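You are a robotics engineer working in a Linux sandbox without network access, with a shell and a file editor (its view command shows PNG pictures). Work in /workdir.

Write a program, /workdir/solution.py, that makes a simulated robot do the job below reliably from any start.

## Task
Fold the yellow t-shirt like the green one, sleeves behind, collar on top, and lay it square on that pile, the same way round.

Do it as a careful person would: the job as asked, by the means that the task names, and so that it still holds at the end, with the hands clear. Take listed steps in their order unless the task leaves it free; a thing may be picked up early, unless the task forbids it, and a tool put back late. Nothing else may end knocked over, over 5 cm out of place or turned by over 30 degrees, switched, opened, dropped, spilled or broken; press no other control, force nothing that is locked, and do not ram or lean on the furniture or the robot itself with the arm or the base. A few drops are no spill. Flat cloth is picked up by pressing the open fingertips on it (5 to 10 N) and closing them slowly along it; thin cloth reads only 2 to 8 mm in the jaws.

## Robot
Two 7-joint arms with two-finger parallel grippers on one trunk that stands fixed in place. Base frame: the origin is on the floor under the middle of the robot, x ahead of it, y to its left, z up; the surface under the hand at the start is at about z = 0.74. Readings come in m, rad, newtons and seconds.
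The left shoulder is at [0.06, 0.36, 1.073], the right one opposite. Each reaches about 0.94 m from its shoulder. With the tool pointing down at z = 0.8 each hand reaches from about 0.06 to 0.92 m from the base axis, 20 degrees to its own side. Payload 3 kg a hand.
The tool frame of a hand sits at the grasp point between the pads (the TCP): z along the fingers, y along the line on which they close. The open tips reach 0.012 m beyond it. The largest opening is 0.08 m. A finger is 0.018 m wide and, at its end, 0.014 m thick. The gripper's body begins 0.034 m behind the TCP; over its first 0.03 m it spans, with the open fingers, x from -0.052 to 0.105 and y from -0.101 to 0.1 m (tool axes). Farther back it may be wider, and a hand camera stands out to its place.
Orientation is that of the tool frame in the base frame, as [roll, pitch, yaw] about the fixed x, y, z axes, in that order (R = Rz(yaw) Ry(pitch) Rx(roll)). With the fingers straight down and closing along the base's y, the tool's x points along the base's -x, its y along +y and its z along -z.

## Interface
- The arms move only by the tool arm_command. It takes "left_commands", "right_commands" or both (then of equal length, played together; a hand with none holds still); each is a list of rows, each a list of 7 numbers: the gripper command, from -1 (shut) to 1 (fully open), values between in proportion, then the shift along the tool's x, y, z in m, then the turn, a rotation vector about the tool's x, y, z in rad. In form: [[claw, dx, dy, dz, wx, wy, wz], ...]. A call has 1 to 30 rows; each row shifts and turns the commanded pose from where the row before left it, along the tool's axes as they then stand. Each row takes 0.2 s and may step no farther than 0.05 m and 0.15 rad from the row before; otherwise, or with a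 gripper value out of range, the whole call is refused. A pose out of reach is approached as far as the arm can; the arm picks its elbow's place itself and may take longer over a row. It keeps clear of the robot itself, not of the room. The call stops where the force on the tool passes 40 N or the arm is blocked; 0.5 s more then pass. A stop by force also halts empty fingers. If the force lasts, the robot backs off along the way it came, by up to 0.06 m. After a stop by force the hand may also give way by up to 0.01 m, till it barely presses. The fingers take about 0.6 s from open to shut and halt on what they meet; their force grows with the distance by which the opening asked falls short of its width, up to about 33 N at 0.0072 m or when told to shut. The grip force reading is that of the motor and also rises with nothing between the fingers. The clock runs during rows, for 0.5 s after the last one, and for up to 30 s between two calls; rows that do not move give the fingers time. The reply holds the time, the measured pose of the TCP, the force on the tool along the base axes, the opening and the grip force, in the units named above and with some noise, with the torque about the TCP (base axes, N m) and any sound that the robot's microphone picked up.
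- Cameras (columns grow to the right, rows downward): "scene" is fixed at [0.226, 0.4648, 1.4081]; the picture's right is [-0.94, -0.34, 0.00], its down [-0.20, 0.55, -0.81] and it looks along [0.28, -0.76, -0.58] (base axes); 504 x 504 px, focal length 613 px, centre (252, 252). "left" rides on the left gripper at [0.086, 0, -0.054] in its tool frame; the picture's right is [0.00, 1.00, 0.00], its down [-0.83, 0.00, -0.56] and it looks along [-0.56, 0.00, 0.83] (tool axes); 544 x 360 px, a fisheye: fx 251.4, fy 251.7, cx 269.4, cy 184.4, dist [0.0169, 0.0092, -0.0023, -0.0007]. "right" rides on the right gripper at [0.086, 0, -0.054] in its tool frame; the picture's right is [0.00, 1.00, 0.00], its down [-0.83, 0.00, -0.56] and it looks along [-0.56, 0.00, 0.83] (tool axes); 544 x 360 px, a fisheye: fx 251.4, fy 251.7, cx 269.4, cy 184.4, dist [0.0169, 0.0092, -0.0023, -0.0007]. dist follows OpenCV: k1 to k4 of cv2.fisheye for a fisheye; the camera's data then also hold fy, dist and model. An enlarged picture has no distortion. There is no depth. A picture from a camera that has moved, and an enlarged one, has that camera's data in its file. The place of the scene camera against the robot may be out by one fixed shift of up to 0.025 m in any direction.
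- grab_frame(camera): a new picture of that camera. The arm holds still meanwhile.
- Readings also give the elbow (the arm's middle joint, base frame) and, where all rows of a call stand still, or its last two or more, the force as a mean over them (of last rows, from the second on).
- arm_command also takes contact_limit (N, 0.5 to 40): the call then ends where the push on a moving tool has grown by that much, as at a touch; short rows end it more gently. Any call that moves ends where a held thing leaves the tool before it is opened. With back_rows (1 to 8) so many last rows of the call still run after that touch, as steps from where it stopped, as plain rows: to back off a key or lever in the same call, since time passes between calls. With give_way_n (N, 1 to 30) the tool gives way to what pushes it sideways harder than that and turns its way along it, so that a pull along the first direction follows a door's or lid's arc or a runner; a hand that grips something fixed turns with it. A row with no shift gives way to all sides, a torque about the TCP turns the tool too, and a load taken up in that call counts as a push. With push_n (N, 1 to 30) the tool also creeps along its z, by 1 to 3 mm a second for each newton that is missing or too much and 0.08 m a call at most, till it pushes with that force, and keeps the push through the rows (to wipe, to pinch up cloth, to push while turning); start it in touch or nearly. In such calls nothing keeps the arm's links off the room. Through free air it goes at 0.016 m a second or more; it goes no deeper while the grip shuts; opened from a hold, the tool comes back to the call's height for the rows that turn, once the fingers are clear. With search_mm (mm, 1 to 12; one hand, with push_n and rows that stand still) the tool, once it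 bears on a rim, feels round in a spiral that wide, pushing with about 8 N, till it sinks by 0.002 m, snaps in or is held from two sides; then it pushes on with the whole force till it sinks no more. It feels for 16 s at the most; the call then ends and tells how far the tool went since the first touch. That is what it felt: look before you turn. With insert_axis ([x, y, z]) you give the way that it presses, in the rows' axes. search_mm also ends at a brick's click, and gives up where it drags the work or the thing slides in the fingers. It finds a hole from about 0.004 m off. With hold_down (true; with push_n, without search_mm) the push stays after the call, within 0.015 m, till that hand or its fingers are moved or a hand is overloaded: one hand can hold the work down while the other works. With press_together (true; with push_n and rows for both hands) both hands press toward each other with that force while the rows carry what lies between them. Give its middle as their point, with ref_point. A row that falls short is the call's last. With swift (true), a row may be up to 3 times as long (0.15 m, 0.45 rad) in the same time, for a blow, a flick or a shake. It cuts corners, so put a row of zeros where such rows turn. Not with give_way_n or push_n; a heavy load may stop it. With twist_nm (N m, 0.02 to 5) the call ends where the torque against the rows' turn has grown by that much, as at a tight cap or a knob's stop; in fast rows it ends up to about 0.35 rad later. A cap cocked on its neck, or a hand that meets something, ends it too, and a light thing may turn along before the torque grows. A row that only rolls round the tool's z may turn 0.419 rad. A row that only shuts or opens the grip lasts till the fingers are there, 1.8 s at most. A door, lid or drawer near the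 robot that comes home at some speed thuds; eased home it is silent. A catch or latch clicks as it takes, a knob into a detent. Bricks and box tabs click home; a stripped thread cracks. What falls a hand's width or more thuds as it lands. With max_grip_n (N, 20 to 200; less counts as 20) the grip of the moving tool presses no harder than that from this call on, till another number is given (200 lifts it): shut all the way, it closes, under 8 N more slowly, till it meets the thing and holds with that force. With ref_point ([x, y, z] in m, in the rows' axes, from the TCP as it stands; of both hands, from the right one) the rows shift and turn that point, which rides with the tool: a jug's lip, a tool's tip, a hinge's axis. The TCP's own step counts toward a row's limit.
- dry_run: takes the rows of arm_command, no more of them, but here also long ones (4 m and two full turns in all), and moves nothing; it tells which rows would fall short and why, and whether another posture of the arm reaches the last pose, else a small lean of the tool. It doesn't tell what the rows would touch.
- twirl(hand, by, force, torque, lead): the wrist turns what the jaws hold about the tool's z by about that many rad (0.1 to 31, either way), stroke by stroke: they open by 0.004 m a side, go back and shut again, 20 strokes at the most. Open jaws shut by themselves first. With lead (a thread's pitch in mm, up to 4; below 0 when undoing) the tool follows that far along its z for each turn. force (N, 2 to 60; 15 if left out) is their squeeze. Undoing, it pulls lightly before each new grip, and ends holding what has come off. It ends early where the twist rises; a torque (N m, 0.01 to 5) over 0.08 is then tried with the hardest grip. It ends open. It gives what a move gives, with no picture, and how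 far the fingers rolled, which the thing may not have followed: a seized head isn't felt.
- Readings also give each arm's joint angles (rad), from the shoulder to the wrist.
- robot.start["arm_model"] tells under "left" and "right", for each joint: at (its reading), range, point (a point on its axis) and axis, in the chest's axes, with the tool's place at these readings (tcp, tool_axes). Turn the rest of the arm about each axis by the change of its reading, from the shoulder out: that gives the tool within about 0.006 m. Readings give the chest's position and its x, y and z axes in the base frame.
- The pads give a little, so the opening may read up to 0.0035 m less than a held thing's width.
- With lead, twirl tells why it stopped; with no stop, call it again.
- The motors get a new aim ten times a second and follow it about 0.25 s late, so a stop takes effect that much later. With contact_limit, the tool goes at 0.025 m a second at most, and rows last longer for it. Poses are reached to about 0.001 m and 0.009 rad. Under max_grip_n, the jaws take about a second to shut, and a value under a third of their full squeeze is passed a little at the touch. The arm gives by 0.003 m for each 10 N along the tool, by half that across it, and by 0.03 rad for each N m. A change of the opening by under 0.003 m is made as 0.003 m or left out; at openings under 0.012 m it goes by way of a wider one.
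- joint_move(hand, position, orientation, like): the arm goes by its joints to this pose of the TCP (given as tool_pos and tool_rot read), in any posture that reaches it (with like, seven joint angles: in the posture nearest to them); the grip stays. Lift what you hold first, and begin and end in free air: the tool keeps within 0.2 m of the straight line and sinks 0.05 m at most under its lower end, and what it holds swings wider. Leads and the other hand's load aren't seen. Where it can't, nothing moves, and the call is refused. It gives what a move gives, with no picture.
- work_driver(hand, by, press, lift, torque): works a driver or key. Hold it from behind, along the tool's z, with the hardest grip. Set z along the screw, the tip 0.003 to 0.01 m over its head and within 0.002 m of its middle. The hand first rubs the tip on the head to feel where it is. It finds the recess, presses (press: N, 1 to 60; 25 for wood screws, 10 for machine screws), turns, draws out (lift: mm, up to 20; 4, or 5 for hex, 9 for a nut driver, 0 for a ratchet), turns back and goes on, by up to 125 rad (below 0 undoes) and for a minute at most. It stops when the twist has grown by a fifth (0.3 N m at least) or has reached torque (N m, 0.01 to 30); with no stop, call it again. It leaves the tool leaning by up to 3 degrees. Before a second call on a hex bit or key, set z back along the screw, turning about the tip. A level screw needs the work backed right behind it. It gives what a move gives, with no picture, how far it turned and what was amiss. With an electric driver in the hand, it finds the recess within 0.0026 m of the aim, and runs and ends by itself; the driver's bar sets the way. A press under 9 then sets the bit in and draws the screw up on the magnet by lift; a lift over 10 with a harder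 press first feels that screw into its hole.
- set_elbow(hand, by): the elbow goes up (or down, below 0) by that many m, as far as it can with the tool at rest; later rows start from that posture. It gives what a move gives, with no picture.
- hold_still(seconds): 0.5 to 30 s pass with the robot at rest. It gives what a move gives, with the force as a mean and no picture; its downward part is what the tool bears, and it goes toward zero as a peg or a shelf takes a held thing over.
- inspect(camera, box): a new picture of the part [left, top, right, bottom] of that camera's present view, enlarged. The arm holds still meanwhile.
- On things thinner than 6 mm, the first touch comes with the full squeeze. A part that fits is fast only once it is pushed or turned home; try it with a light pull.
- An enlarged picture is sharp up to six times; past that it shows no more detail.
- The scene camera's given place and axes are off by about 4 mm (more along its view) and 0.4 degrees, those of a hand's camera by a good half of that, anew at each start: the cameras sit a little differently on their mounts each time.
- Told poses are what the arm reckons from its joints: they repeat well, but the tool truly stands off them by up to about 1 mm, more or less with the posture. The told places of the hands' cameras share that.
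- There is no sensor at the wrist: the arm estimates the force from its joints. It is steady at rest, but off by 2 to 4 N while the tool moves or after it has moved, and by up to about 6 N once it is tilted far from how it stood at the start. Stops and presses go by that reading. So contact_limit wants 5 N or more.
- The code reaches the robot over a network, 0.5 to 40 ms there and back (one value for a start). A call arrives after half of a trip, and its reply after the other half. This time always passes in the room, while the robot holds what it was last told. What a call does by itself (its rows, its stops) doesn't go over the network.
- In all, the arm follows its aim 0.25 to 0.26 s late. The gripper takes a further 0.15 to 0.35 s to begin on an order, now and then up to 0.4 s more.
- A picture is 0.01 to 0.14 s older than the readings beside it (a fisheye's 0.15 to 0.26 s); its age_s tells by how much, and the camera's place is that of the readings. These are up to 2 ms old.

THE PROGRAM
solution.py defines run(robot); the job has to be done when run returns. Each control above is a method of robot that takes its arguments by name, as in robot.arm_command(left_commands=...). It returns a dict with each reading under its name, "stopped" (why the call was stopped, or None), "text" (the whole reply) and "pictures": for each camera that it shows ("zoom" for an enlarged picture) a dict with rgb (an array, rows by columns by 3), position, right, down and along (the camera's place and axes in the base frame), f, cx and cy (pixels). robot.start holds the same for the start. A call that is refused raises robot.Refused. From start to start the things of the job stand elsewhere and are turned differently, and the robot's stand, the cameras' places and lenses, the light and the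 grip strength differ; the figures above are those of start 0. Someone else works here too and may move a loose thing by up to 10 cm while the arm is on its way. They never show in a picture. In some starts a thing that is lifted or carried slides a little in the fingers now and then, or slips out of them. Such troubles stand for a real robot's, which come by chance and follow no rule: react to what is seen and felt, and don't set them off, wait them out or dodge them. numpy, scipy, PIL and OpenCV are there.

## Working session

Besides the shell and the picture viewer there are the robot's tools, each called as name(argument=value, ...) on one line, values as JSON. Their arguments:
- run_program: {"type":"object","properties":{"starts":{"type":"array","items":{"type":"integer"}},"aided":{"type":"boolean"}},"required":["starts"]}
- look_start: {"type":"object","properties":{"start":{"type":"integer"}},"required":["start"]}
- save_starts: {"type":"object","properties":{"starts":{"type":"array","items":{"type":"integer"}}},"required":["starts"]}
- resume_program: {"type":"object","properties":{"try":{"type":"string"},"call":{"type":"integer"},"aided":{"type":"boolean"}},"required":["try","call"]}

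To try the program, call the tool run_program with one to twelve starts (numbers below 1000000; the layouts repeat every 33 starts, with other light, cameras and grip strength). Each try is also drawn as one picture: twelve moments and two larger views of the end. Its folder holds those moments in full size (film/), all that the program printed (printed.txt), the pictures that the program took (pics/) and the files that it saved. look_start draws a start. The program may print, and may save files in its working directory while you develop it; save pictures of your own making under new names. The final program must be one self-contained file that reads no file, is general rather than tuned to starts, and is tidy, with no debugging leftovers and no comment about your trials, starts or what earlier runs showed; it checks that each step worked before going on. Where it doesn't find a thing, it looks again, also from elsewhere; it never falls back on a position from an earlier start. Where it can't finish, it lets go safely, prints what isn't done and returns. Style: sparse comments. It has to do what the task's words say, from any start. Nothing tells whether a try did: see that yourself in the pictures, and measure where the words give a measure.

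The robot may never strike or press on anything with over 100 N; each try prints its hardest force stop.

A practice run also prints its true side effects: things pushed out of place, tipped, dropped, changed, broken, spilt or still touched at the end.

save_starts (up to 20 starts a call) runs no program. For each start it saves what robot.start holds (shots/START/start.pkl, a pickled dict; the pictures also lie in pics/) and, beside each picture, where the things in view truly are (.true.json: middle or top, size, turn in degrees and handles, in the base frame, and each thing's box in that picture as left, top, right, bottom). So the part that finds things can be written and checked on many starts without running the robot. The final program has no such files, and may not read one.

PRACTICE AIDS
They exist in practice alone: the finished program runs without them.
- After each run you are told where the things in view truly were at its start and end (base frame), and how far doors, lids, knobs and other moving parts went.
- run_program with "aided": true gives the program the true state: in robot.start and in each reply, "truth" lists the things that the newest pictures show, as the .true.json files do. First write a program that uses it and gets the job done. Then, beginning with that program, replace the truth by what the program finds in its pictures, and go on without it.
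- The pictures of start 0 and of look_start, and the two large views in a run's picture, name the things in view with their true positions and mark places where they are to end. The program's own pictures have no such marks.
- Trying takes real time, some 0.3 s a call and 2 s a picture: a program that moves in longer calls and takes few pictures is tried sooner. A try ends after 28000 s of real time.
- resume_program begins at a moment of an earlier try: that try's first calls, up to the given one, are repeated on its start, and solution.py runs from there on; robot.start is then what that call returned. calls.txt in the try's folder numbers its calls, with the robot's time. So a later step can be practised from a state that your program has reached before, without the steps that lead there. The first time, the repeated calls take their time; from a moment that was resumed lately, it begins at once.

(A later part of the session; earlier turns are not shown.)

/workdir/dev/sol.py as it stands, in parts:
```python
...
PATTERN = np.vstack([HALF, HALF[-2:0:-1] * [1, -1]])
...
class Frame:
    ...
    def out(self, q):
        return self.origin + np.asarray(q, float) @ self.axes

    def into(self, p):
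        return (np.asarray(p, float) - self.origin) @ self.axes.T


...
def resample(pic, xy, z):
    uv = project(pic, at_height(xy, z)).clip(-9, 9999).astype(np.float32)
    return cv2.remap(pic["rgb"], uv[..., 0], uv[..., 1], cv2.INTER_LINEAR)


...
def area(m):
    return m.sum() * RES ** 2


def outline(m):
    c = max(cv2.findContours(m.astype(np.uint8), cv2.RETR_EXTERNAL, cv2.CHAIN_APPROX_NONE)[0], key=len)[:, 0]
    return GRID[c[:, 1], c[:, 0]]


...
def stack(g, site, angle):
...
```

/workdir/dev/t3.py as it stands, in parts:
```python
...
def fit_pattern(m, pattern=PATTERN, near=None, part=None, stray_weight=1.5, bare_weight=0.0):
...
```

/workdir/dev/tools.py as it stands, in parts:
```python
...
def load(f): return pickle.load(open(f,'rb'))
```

View /workdir/dev/m1.png

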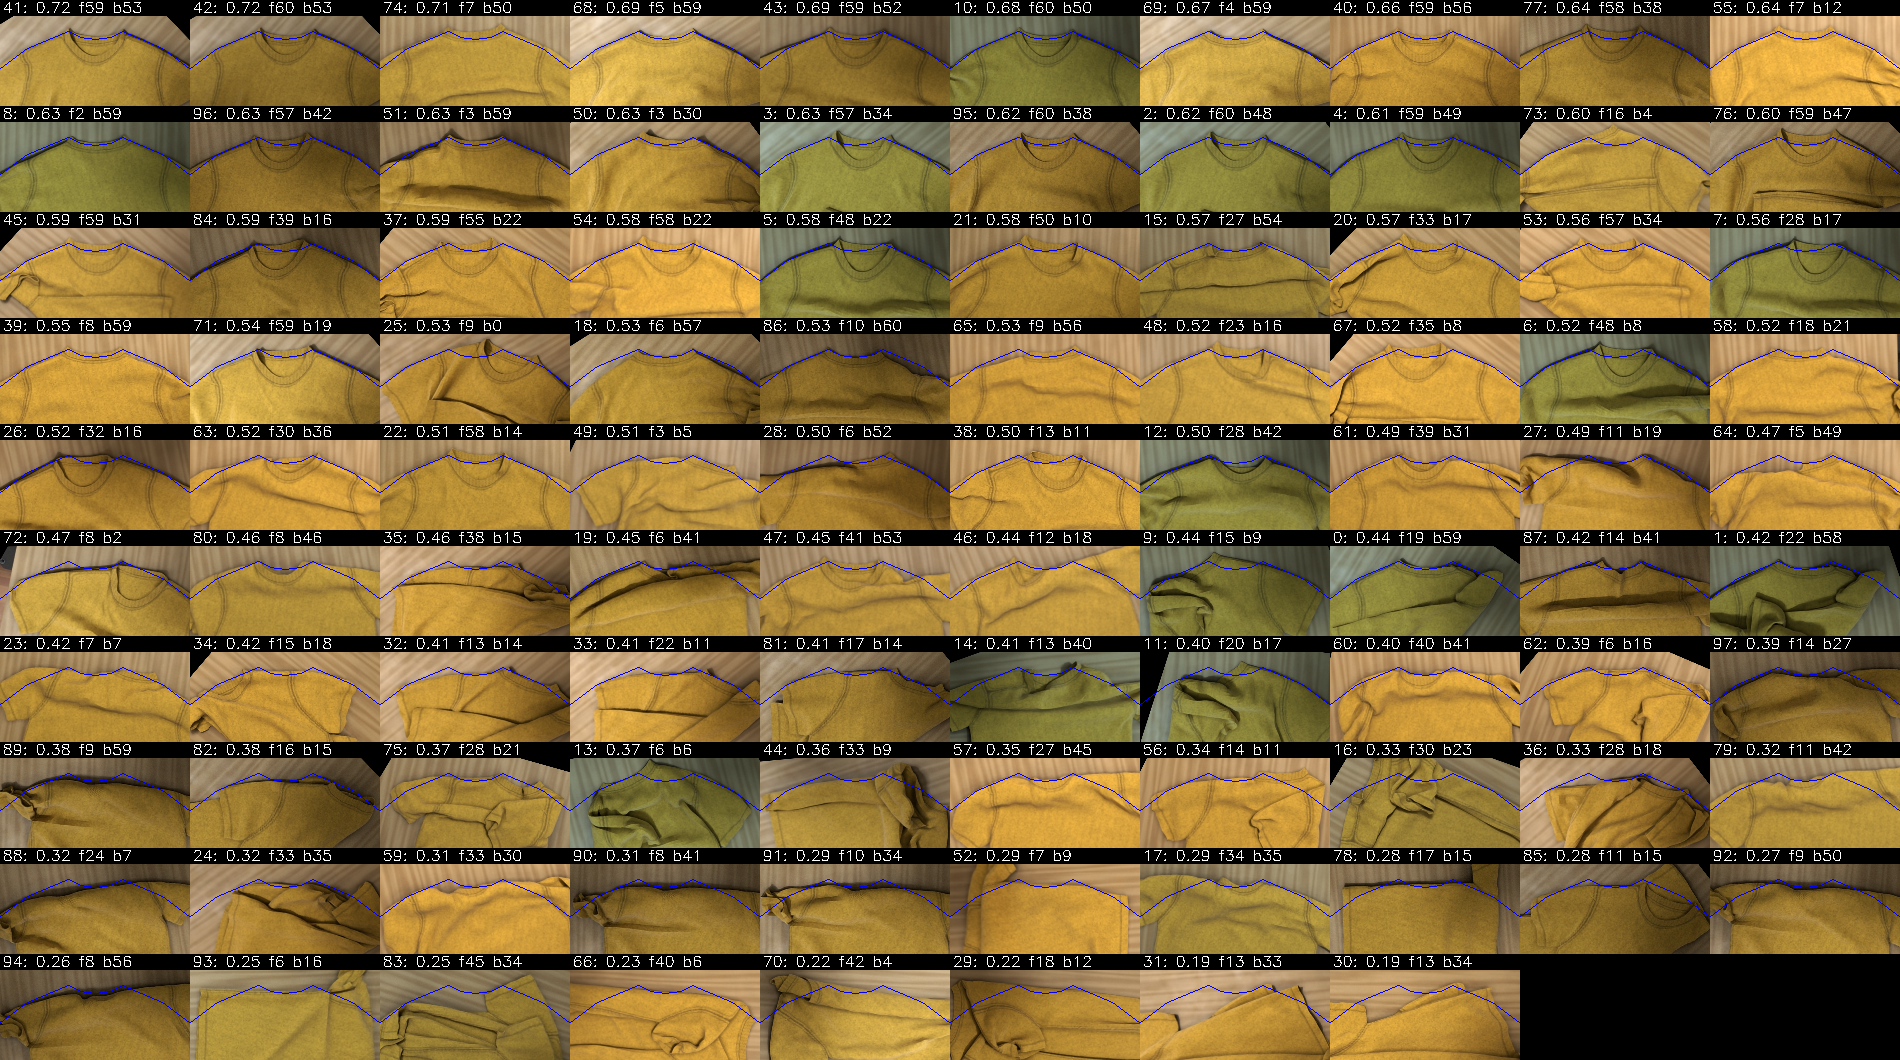

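```bash
cd /workdir; python3 - <<'E'
import sys; sys.path.insert(0,'dev')
from t3 import *
D=pickle.load(open('dev/flat023.pkl','rb'))
im=np.full((1000,1200,3),255,np.uint8)
px=lambda P:np.round(np.c_[600-P[:,1]*2000,80+P[:,0]*2000]).astype(np.int32)
for v in np.arange(-0.3,0.5,0.02):
    c=(200,200,200) if abs(round(v*100))%10 else (120,120,120)
    cv2.line(im,(0,int(80+v*2000)),(1200,int(80+v*2000)),c); cv2.line(im,(int(600+v*2000),0),(int(600+v*2000),1000),c)
cols=[(255,0,0),(0,160,0),(0,0,255),(200,0,200),(0,160,200),(120,120,0),(0,0,120),(100,100,100)]
for c,i in zip(cols,(8,10,39,55,22,43,96,38)):
    d=D[i]; m=d['m']
    F,_=fit_pattern(m,near=d['F'][1],part=lambda P:(P[:,0]<0.07)&(np.abs(P[:,1])>0.07),stray_weight=0)
    Q=F.into(outline(m))
    # centre on the two collar peaks
    pk=[Q[(k*Q[:,1]>0.02)&(k*Q[:,1]<0.085)] for k in (1,-1)]; pk=np.array([p[np.argmin(p[:,0])] for p in pk])
    G=Frame(F.out(pk.mean(0)),F.angle+np.arctan2(-(pk[0,0]-pk[1,0]),pk[0,1]-pk[1,1]))
    print(d['name'],np.round(pk,3).tolist(),round(area(m),3))
    cv2.polylines(im,[px(G.into(outline(m)))],True,c,1)
cv2.polylines(im,[px(PATTERN)],True,(0,0,0),2)
cv2.imwrite('dev/m1.png',im)
E
```

```text
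10 54 [[0.008, 0.021], [0.002, -0.021]] 0.14
10 70 [[-0.005, 0.041], [0.004, -0.063]] 0.14
25 146 [[-0.003, 0.057], [-0.005, -0.045]] 0.139
4 40 [[-0.007, 0.052], [-0.005, -0.05]] 0.131
2 40 [[0.004, 0.023], [-0.005, -0.02]] 0.134
3 30 [[0.003, 0.06], [-0.004, -0.048]] 0.134
9 100 [[0.004, 0.069], [-0.007, -0.035]] 0.131
25 142 [[0.006, 0.026], [0.003, -0.021]] 0.136
```

View /workdir/dev/m1.png

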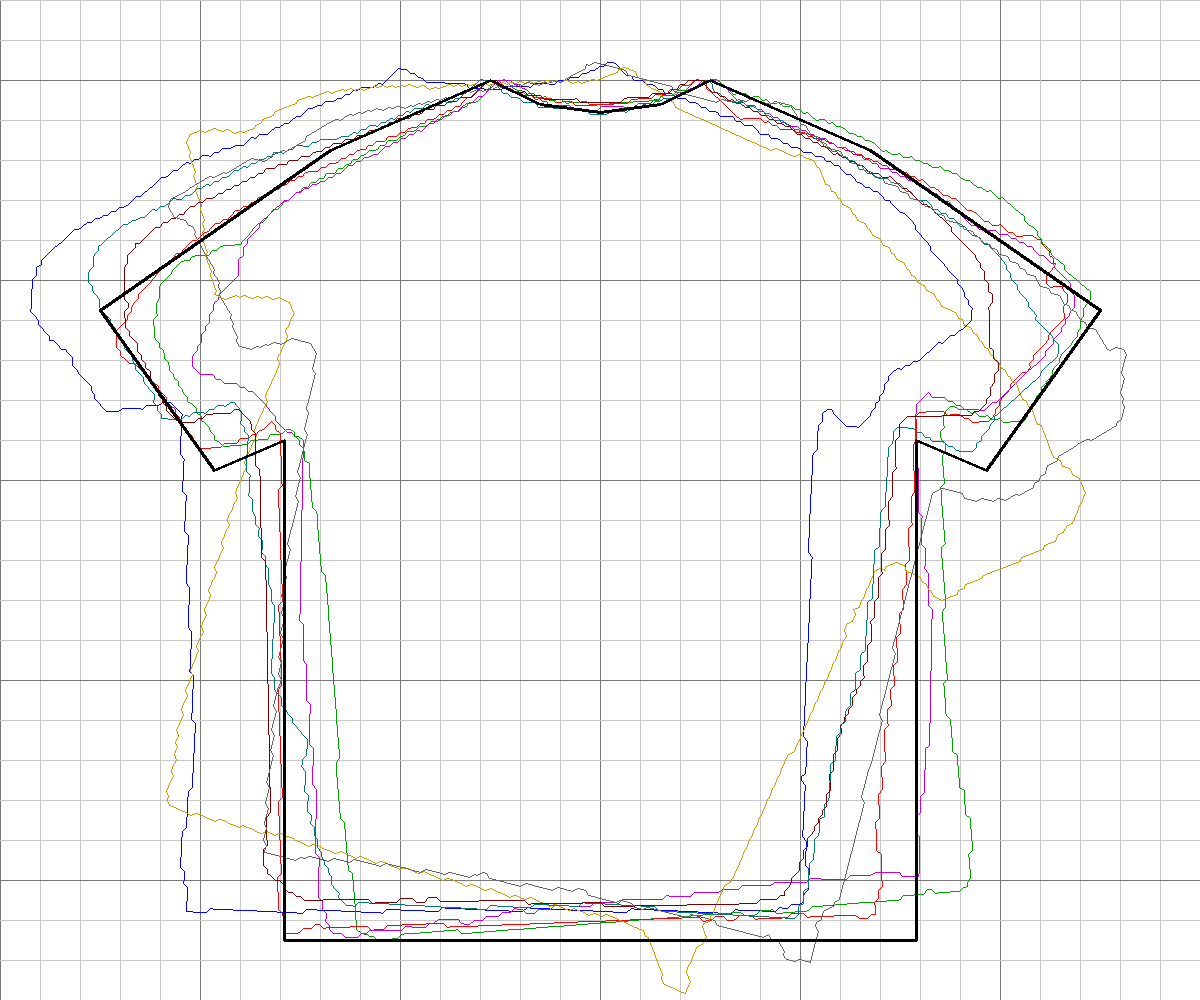

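```bash
cd /workdir; python3 - <<'E'
import sys; sys.path.insert(0,'dev')
from t3 import *
D=pickle.load(open('dev/flat023.pkl','rb'))
q=np.stack(np.meshgrid(np.arange(-0.03,0.46,0.0006),np.arange(0.27,-0.27,-0.0006),indexing='ij'),-1)
ims=[]
for i in (8,10):
    d=D[i]; F=Frame(*d['F']); F,_=fit_pattern(d['m'],near=F.angle,part=lambda P:(P[:,0]>0.2))
    im=resample(d['pics'][1],F.out(q),0.743)[...,::-1].copy()
    for v in np.arange(-0.3,0.5,0.02):
        for u in np.arange(-0.26,0.27,0.02):
            big=abs(round(v*100))%10==0 and abs(round(u*100))%10==0
            cv2.circle(im,(int((0.27-u)/0.0006),int((v+0.03)/0.0006)),3 if big else 1,(0,0,255),-1)
    ims.append(im)
cv2.imwrite('dev/m1.png',np.hstack(ims))
E
```

```text
(no output)
```

View /workdir/dev/m1.png

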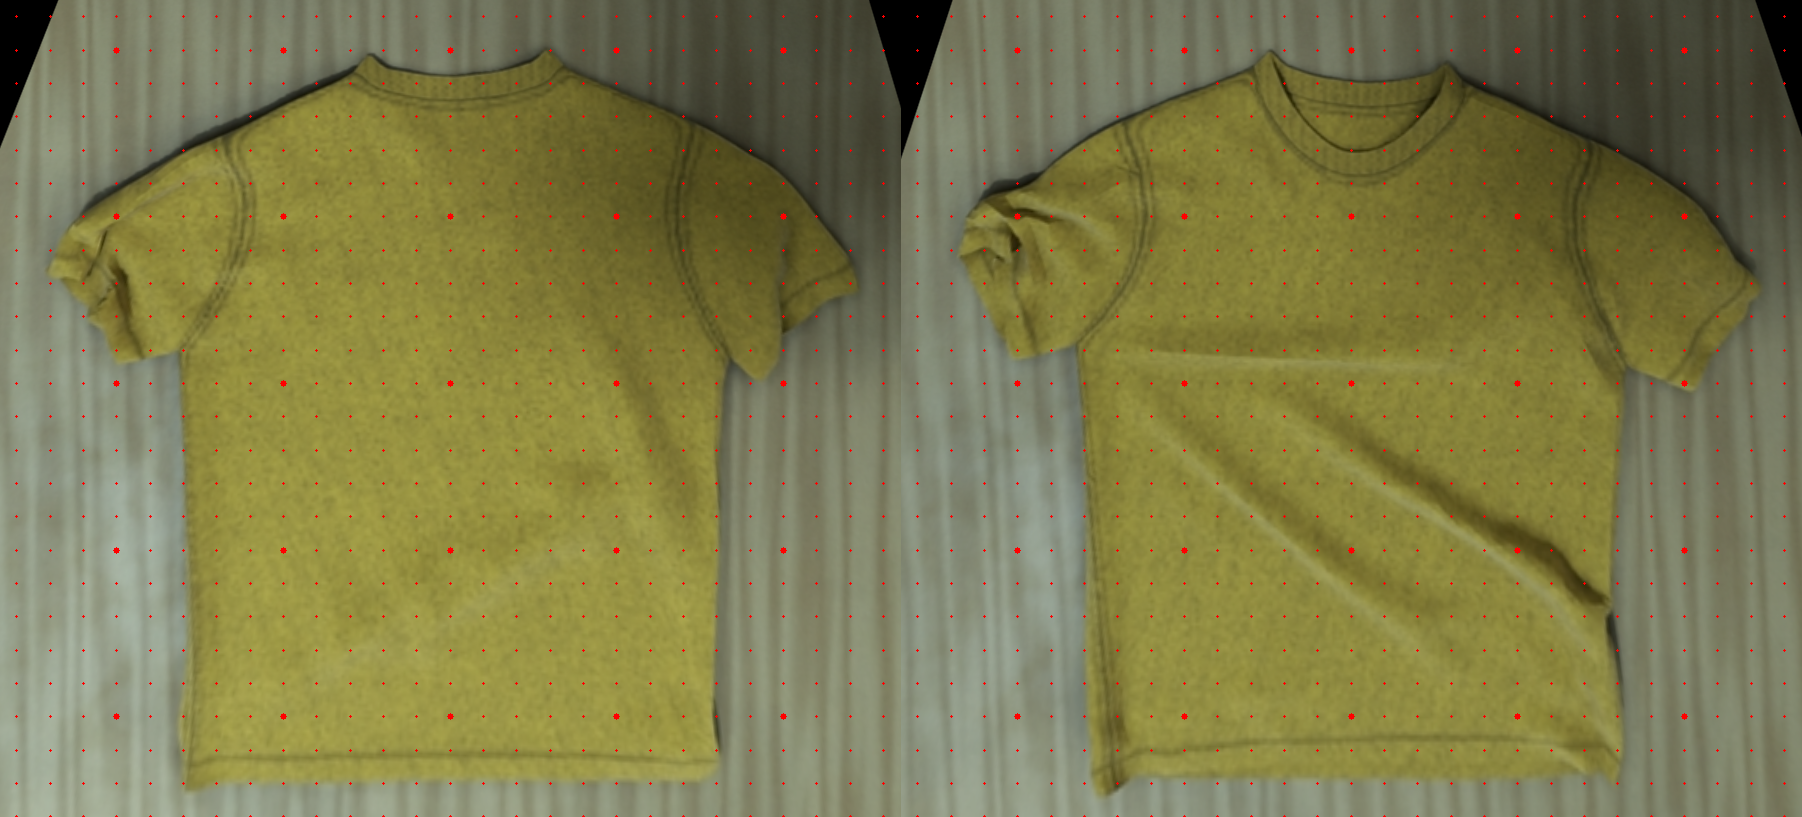

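```bash
cd /workdir && wc -l dev/sol.py && sed -n 1,420p dev/sol.py
```

```text
1170 dev/sol.py
"""Folds the yellow t-shirt and lays it on the pile of folded ones.

The heap is strung out and spread, laid on its front and folded in from both sides. The pile is
slid to where both hands reach it, the shirt is doubled onto it, and the pile is slid back.
"""
import pickle, time  #D
import cv2
import numpy as np
from scipy import ndimage
from scipy.optimize import least_squares, minimize
from scipy.spatial.transform import Rotation as Rot

HANDS = ("left", "right")
SIDE = {"left": 1, "right": -1}
UP = np.array([0.0, 0.0, 1.0])
TABLE, PILE_TOP, CHEST = 0.74, 0.782, 1.073
PILE = np.array([0.1145, 0.0945])  # half length and half width
TIP = 0.012  # the fingertips beyond the TCP
STRETCH = 0.70  # farthest the wrist goes from the shoulder
BITE = 0.036  # opening of the fingers for a pinch
FOLD = 0.095  # the side folds from the shirt's middle line
ROLL = 0.006  # a fold bulges beyond its line by this much
TAUT = 0.018  # the hands part by this much to keep the shoulders taut

# Half outline of the open shirt: distance from the neck toward the hem, and from the middle line.
HALF = np.array([[0.016, 0], [0.012, 0.03], [0, 0.055], [0.035, 0.135], [0.115, 0.25], [0.195, 0.193],
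                 [0.18, 0.158], [0.43, 0.158], [0.43, 0]])
CUFF, HEM = HALF[4], HALF[7]
LENGTH = HEM[0]
PATTERN = np.vstack([HALF, HALF[-2:0:-1] * [1, -1]])

# Grid of the top views.
RES, X0, X1, Y0, Y1 = 0.002, 0.1, 1.2, -0.7, 0.8
GRID = np.stack(np.meshgrid(np.arange(X1, X0, -RES), np.arange(Y1, Y0, -RES), indexing="ij"), -1)


class Trouble(Exception):
    pass


def note(*a):  #D
    with open("log.txt", "a") as f:  #D
        print(*[np.round(v, 3).tolist() if isinstance(v, (float, np.floating, np.ndarray)) else v for v in a], file=f)  #D
#D
#D
# ---------------------------------------------------------------- geometry

def norm(v):
    return np.linalg.norm(v, axis=-1)


def unit(v):
    return np.asarray(v, float) / (norm(v) + 1e-12)


def perp(v):
    return np.array([-v[1], v[0]])


def heading(v):
    return np.arctan2(v[1], v[0])


def toward(angle):
    return np.array([np.cos(angle), np.sin(angle)])


def wrap(angle):
    return (angle + np.pi) % (2 * np.pi) - np.pi


def turn(axis, angle):
    return cv2.Rodrigues(unit(axis) * angle)[0]


def rotvec(R, S):
    return Rot.from_matrix(R.T @ S).as_rotvec()


class Frame:
    def __init__(self, origin, angle):
        self.origin, self.angle, self.axis = np.asarray(origin, float), wrap(angle), toward(angle)
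        self.axes = np.array([self.axis, perp(self.axis)])

    def out(self, q):
        return self.origin + np.asarray(q, float) @ self.axes

    def into(self, p):
        return (np.asarray(p, float) - self.origin) @ self.axes.T


def corners(pile):
    return pile.out(PILE * [[1, 1], [1, -1], [-1, -1], [-1, 1]])


def off_pile(pile, p):
    return norm(np.maximum(np.abs(pile.into(p)) - PILE, 0))


# ---------------------------------------------------------------- the arms

def down(yaw=0.0, tilt=0.0):
    """Fingers down; yaw 0 has the camera on the robot's side; a tilt above 0 raises the camera."""
    return turn(UP, yaw) @ np.diag([-1.0, 1.0, -1.0]) @ turn([0, 1, 0], tilt)


def outward(h):
    return down(-SIDE[h] * np.pi / 2)


def claw_of(width):
    return width / 0.04 - 1


def shoulder(h):
    return np.array([0.06, 0.36 * SIDE[h], CHEST])


def span(h, p, R):
    """Distance from the shoulder to the wrist."""
    z = R[:, 2]
    arm = np.asarray(p, float) - 0.207 * z - shoulder(h)
    fore = unit(arm) - 0.35 * UP
    return norm(arm - 0.088 * unit(fore - z * (fore @ z)))


def lean(h, p, R):
    """R, with the fingers leant away from the shoulder as far as the reach requires."""
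    if span(h, p, R) < STRETCH:
        return R
    axis = np.cross(p - shoulder(h), UP)
    lo, hi = 0.0, 0.9 + np.clip(1.3 * (p[2] - 0.85), 0, 0.6)
    for _ in range(8):
        mid = (lo + hi) / 2
        lo, hi = (lo, mid) if span(h, p, turn(axis, mid) @ R) < STRETCH else (mid, hi)
    return turn(axis, hi) @ R


def reaches(h, p, R):
    p = np.asarray(p, float)
    return span(h, p, lean(h, p, R)) < STRETCH + 0.003


class Arm:
    """The kinematics of the right arm, which works beside the wall."""

    def __init__(self, model):
        self.model = model
        self.lo, self.hi = np.transpose(model["range"])

    def chain(self, q):
        """The points and axes of the joints, and the tool's position and rotation."""
        R, t, points, axes = np.eye(3), CHEST * UP, [], []
        for axis, p, angle in zip(self.model["axis"], np.array(self.model["point"]), q - np.array(self.model["at"])):
            points.append(R @ p + t)
            axes.append(R @ axis)
            S = turn(axis, angle)
            R, t = R @ S, t + R @ (p - S @ p)
        return np.array(points), np.array(axes), R @ self.model["tcp"] + t, R @ np.transpose(self.model["tool_axes"])

    def jacobian(self, q):
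        points, axes, t, T = self.chain(q)
        return np.c_[np.cross(axes, t - points), axes].T, t, T

    def step(self, q, p, R):
        """The posture at this pose that the least motion of the joints leads to."""
        for share in (1 / 3, 1 / 2, 1):
            J, t, T = self.jacobian(q)
            q = q + share * J.T @ np.linalg.solve(J @ J.T + 1e-4 * np.eye(6), np.r_[p - t, T @ rotvec(T, R)])
        return q

    def sweep(self, q, poses):
        """The least y of elbow and wrist at each of these poses in turn."""
        least = []
        for p, R, *_ in poses:
            q = self.step(q, p, R)
            points, axes, _, _ = self.chain(q)
            least.append(min(points[3, 1] - 0.06 * abs(axes[3, 1]) - 0.06, points[5, 1] - 0.085 * axes[5, 1] - 0.047))
        return np.array(least)

    def swivels(self, q, way):
        """Postures that keep the tool's pose, with the elbow farther and farther round."""
        pose, last = self.chain(q)[2:], way * np.eye(7)[0]
        for k in range(1, 25):
            free = np.linalg.svd(self.jacobian(q)[0])[2][-1]
            last = free * np.sign(free @ last)
            q = self.step(q + 0.14 * last, *pose)
            if (q < self.lo + 0.1).any() or (q > self.hi - 0.1).any():
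                return
            if k % 3 == 0:
                yield q

    def solve(self, p, R, near, elbow=None):
        """The posture near `near` with the elbow at that y, or else with the first joint straight."""
        def error(q):
            points, _, t, T = self.chain(q)
            return np.r_[10 * (t - p), 2 * rotvec(T, R), q[0] if elbow is None else points[3, 1] - elbow, 0.02 * (q - near)]
        return least_squares(error, near, bounds=(self.lo + 0.1, self.hi - 0.1)).x


class Rig:
    def __init__(self, robot):
        self.robot, self.now = robot, robot.start
        self.arm, self.wall = Arm(robot.start["arm_model"]["right"]), -1.0
        self.claw = {h: min(claw_of(self.width(h)), 1.0) for h in HANDS}
        self.claw = {h: c if c > -0.6 else -1.0 for h, c in self.claw.items()}  #D
        self.aim = {h: self.rot(h) for h in HANDS}
        self.n, self.t0 = 0, time.time()  #D

    def pos(self, h):
        return np.array(self.now[h + "_tool_pos"], float)

    def rot(self, h):
        return Rot.from_euler("xyz", self.now[h + "_tool_rot"]).as_matrix()

    def width(self, h):
        return self.now[h + "_width"]

    def holds(self, h):
        return self.claw[h] == -1 and self.width(h) > 0.0008

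    def ask(self, name, **kw):
        try:
            return getattr(self.robot, name)(**kw)
        except self.robot.Refused as why:
            raise Trouble(f"{name} was refused: {why}")

    def call(self, name, **kw):
        self.now = self.ask(name, **kw)
        self.worst = min(getattr(self, "worst", 0), self.clearance())  #D
        return self.now["stopped"]

    def clearance(self):  #D
        model, q = self.robot.start["arm_model"]["right"], np.array(self.now["right_joint angles"])  #D
        R, t, P, A = np.eye(3), CHEST * UP, [], []  #D
        for axis, p, angle in zip(model["axis"], np.array(model["point"]), q - np.array(model["at"])):  #D
            P.append(R @ p + t); A.append(R @ axis); S = turn(axis, angle); R, t = R @ S, t + R @ (p - S @ p)  #D
        return min(P[3][1] - 0.06 * abs(A[3][1]) - 0.06, (P[5] - 0.085 * A[5])[1] - 0.047)  #D
#D
    def log(self, tag=""):  #D
        r = self.now  #D
        s = f"{tag} t={r['clock']:.1f}/{time.time()-self.t0:.0f}"  #D
        for h in HANDS:  #D
            s += f" | {h[0]} {np.round(self.pos(h),3)} F{r[h+'_force']} w{r[h+'_width']}"  #D
        note(s, "el", round(r["right_elbow"][1], 2), "arm", round(getattr(self, "worst", 0), 3))  #D
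        self.worst = 0  #D
#D
    def keep(self, pic, tag, r):  #D
        self.n += 1  #D
        state = {k: v for k, v in self.now.items() if k not in ("pictures", "text", "truth", "arm_model")}  #D
        pickle.dump(dict(pic, truth=r.get("truth"), state=state), open(f"v{self.n:03d}_{tag}.pkl", "wb"))  #D
#D
    def plan(self, legs, speed, spin):
        """A leg is {hand: (position, rotation, claw)}, where None keeps a value, with its own "speed" or "rows"."""
        hands = [h for h in HANDS if any(h in leg for leg in legs)]
        at = {h: (self.pos(h), self.aim[h], self.claw[h]) for h in hands}
        path = [{h: (self.pos(h), self.rot(h), self.claw[h]) for h in hands}]
        for leg in legs:
            goal, n = {}, leg.get("rows", 1)
            for h in hands:
                p, R, c = (a if b is None else b for a, b in zip(at[h], (*leg.get(h, ()), None, None, None)))
                goal[h] = np.asarray(p, float), R, c
                n = max(n, norm(p - at[h][0]) / (0.2 * leg.get("speed", speed)), norm(rotvec(at[h][1], R)) / (0.2 * spin))
            for s in np.linspace(0, 1, int(np.ceil(n)) + 1)[1:]:
                row, last = {}, path[-1]
                for h in hands:
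                    (p, R, _), (q, S, c) = at[h], goal[h]
                    p = p + s * (q - p)
                    row[h] = p, lean(h, p, R @ Rot.from_rotvec(s * rotvec(R, S)).as_matrix()), c
                w = {h: rotvec(last[h][1], row[h][1]) for h in hands}
                for k in np.linspace(0, 1, int(max(map(norm, w.values())) / (0.22 * spin)) + 2)[1:]:
                    path.append({h: (last[h][0] + k * (row[h][0] - last[h][0]),
                                     last[h][1] @ Rot.from_rotvec(k * w[h]).as_matrix(), row[h][2]) for h in hands})
            at = goal
        return path[1:], at

    def rows(self, path):
        path = [{h: (self.pos(h), self.rot(h)) for h in path[0]}] + path
        return {h + "_commands": [[float(v) for v in (b[h][2], *a[h][1].T @ (b[h][0] - a[h][0]), *rotvec(a[h][1], b[h][1]))]
                                  for a, b in zip(path, path[1:])] for h in path[0]}

    def room(self, path, q=None):
        """The right arm's distance from the wall, where it stands and along the path."""
        q = np.array(self.now["right_joint angles"]) if q is None else q
        return self.arm.sweep(q, [(self.pos("right"), self.rot("right"))] + [row["right"] for row in path]) - self.wall

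    def swivel(self, path):
        """Turns the right elbow round its resting hand, as little as keeps it off the wall on this path."""
        room = self.room(path)
        best, steps = min(room.min(), 0.04), []
        for way in (1, -1):
            postures = list(self.arm.swivels(np.array(self.now["right_joint angles"]), way))
            for k, posture in enumerate(postures, 1):
                then = self.room(path, posture)
                if then[0] < min(room[0], 0.03) - 0.01:
                    break
                if min(then.min(), 0.04) - 0.005 * k > best:
                    best, steps = min(then.min(), 0.04) - 0.005 * k, postures[:k]
        p, R = self.pos("right"), self.rot("right")
        for posture in steps[::-2][::-1]:
            self.by_joints(p, R, posture)
        note("   swivel", room.min(), len(steps), self.room(path).min(), self.now["right_joint angles"])  #D

    def spare_wall(self, path):
        """Readies the right arm for this path; returns how many of its rows may follow."""
        n = len(path)
        if self.pos("right")[2] > 0.85:
            for limit in (0.03, 0.02, 0.01):
                if self.room(path).min() < limit:
                    self.swivel(path)
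        elif self.room(path).min() < 0.03:
            n = next((i for i, row in enumerate(path, 1) if row["right"][0][2] > 0.86), n)
        room = self.room(path[:n])
        if room.min() < min(0.005, room[0] - 0.005):
            raise Trouble("the right arm would meet the wall")
        return n

    def route(self, *legs, speed=0.24, spin=1.3, slack=0.015, **options):
        path, end = self.plan(legs, speed, spin)
        while path:
            n = self.spare_wall(path[:30]) if "right" in end else 30
            rows, goal, path = self.rows(path[:n]), path[:n][-1], path[n:]
            text = self.ask("dry_run", **rows)["text"]
            if "short" in text: note("   dry", text[:200].replace("\n", " / "))  #D
            if "other arm" in text:
                raise Trouble("the arms would meet")
            swift = any(norm(r[1:4]) > 0.0495 or norm(r[4:]) > 0.149 for v in rows.values() for r in v)
            stopped = self.call("arm_command", **rows, swift=swift, **options)
            self.claw.update({h: goal[h][2] for h in end})
            if stopped or max(norm(self.pos(h) - goal[h][0]) for h in end) > slack:
                note("   !!", [np.round(goal[h][0], 3) for h in end], [l[:200] for l in self.now["text"].split("\n") if not l.startswith(("left_", "right_", "chest", "clock", "left joints", "right joints"))])  #D
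                self.log("trouble")  #D
                self.aim.update({h: self.rot(h) for h in end})
                raise Trouble(stopped or "a pose was out of reach")
        self.aim.update({h: end[h][1] for h in end})

    def hurry(self, *legs):
        self.route(*legs, speed=0.45, spin=2.0, slack=0.03)

    def by_joints(self, p, R, posture):
        stopped = self.call("joint_move", hand="right", position=p.tolist(),
                            orientation=Rot.from_matrix(R).as_euler("xyz").tolist(), like=posture.tolist())
        if stopped:
            self.aim["right"] = self.rot("right")
            raise Trouble(stopped)

    def swing(self, p, R, near, elbow=None):
        """Takes the right arm there by its joints, to a posture that keeps off the wall."""
        p = np.asarray(p, float)
        S = lean("right", p, R)
        self.by_joints(p, S, self.arm.solve(p, S, near, elbow))
        self.aim["right"] = R
        note("   swing", self.now["right_joint angles"])  #D

    def tuck_right(self):
        self.swing([0.33, -0.30, 1.15], down(0.5), [0, -0.9, 0.2, 2.6, 0.2, 1.4, -0.5])

    def picture(self, h, box=None, tag=""):
        if box is None:
            r = self.ask("grab_frame", camera=h)  #D
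            self.keep(r["pictures"][h], f"{tag}_{h[0]}", r)  #D
            return r["pictures"][h]  #D
            return self.ask("grab_frame", camera=h)["pictures"][h]
        r = self.ask("inspect", camera=h, box=[int(b) for b in box])  #D
        self.keep(r["pictures"]["zoom"], f"{tag}_{h[0]}z", r)  #D
        return r["pictures"]["zoom"]  #D
        return self.ask("inspect", camera=h, box=[int(b) for b in box])["pictures"]["zoom"]

    def close_up(self, h, pic, points, tag=""):
        """An enlarged picture that takes in these points."""
        size = pic["rgb"].shape[1::-1]
        uv = project(pic, points).clip(0, size)
        lo, hi = np.maximum(uv.min(0) - 14, 0), np.minimum(uv.max(0) + 14, size)
        return self.picture(h, [*lo, *hi], tag) if (hi - lo).min() > 40 else pic


# ---------------------------------------------------------------- pictures

def project(pic, points):
    d = np.asarray(points, float) - pic["position"]
    x, y, z = d @ pic["right"], d @ pic["down"], d @ pic["along"]
    if pic.get("model") == "fisheye":
        r = np.hypot(x, y) + 1e-12
        t = np.arctan2(r, z)
        s = np.where(t < 1.05, t * np.polyval([*pic["dist"][::-1], 1], t * t) / r, 1e6)
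    else:
        s = np.where(z > 1e-3, 1 / np.maximum(z, 1e-3), 1e6)
    return np.stack([pic["cx"] + pic["f"] * x * s, pic["cy"] + pic.get("fy", pic["f"]) * y * s], -1)


def at_height(xy, z):
    return np.concatenate([xy, np.full(np.shape(xy)[:-1] + (1,), z)], -1)


def resample(pic, xy, z):
    uv = project(pic, at_height(xy, z)).clip(-9, 9999).astype(np.float32)
    return cv2.remap(pic["rgb"], uv[..., 0], uv[..., 1], cv2.INTER_LINEAR)


def to_px(p):
    return (np.array([X1, Y1]) - p)[..., ::-1] / RES


def biggest(m):
    n, labels, stats, _ = cv2.connectedComponentsWithStats(m.astype(np.uint8))
    return labels == 1 + np.argmax(stats[1:, 4]) if n > 1 else labels > 0


def opened(m, k):
    return cv2.morphologyEx(m.astype(np.uint8), cv2.MORPH_OPEN, np.ones((k, k), np.uint8)) > 0


def area(m):
    return m.sum() * RES ** 2


def outline(m):
    c = max(cv2.findContours(m.astype(np.uint8), cv2.RETR_EXTERNAL, cv2.CHAIN_APPROX_NONE)[0], key=len)[:, 0]
    return GRID[c[:, 1], c[:, 0]]
```

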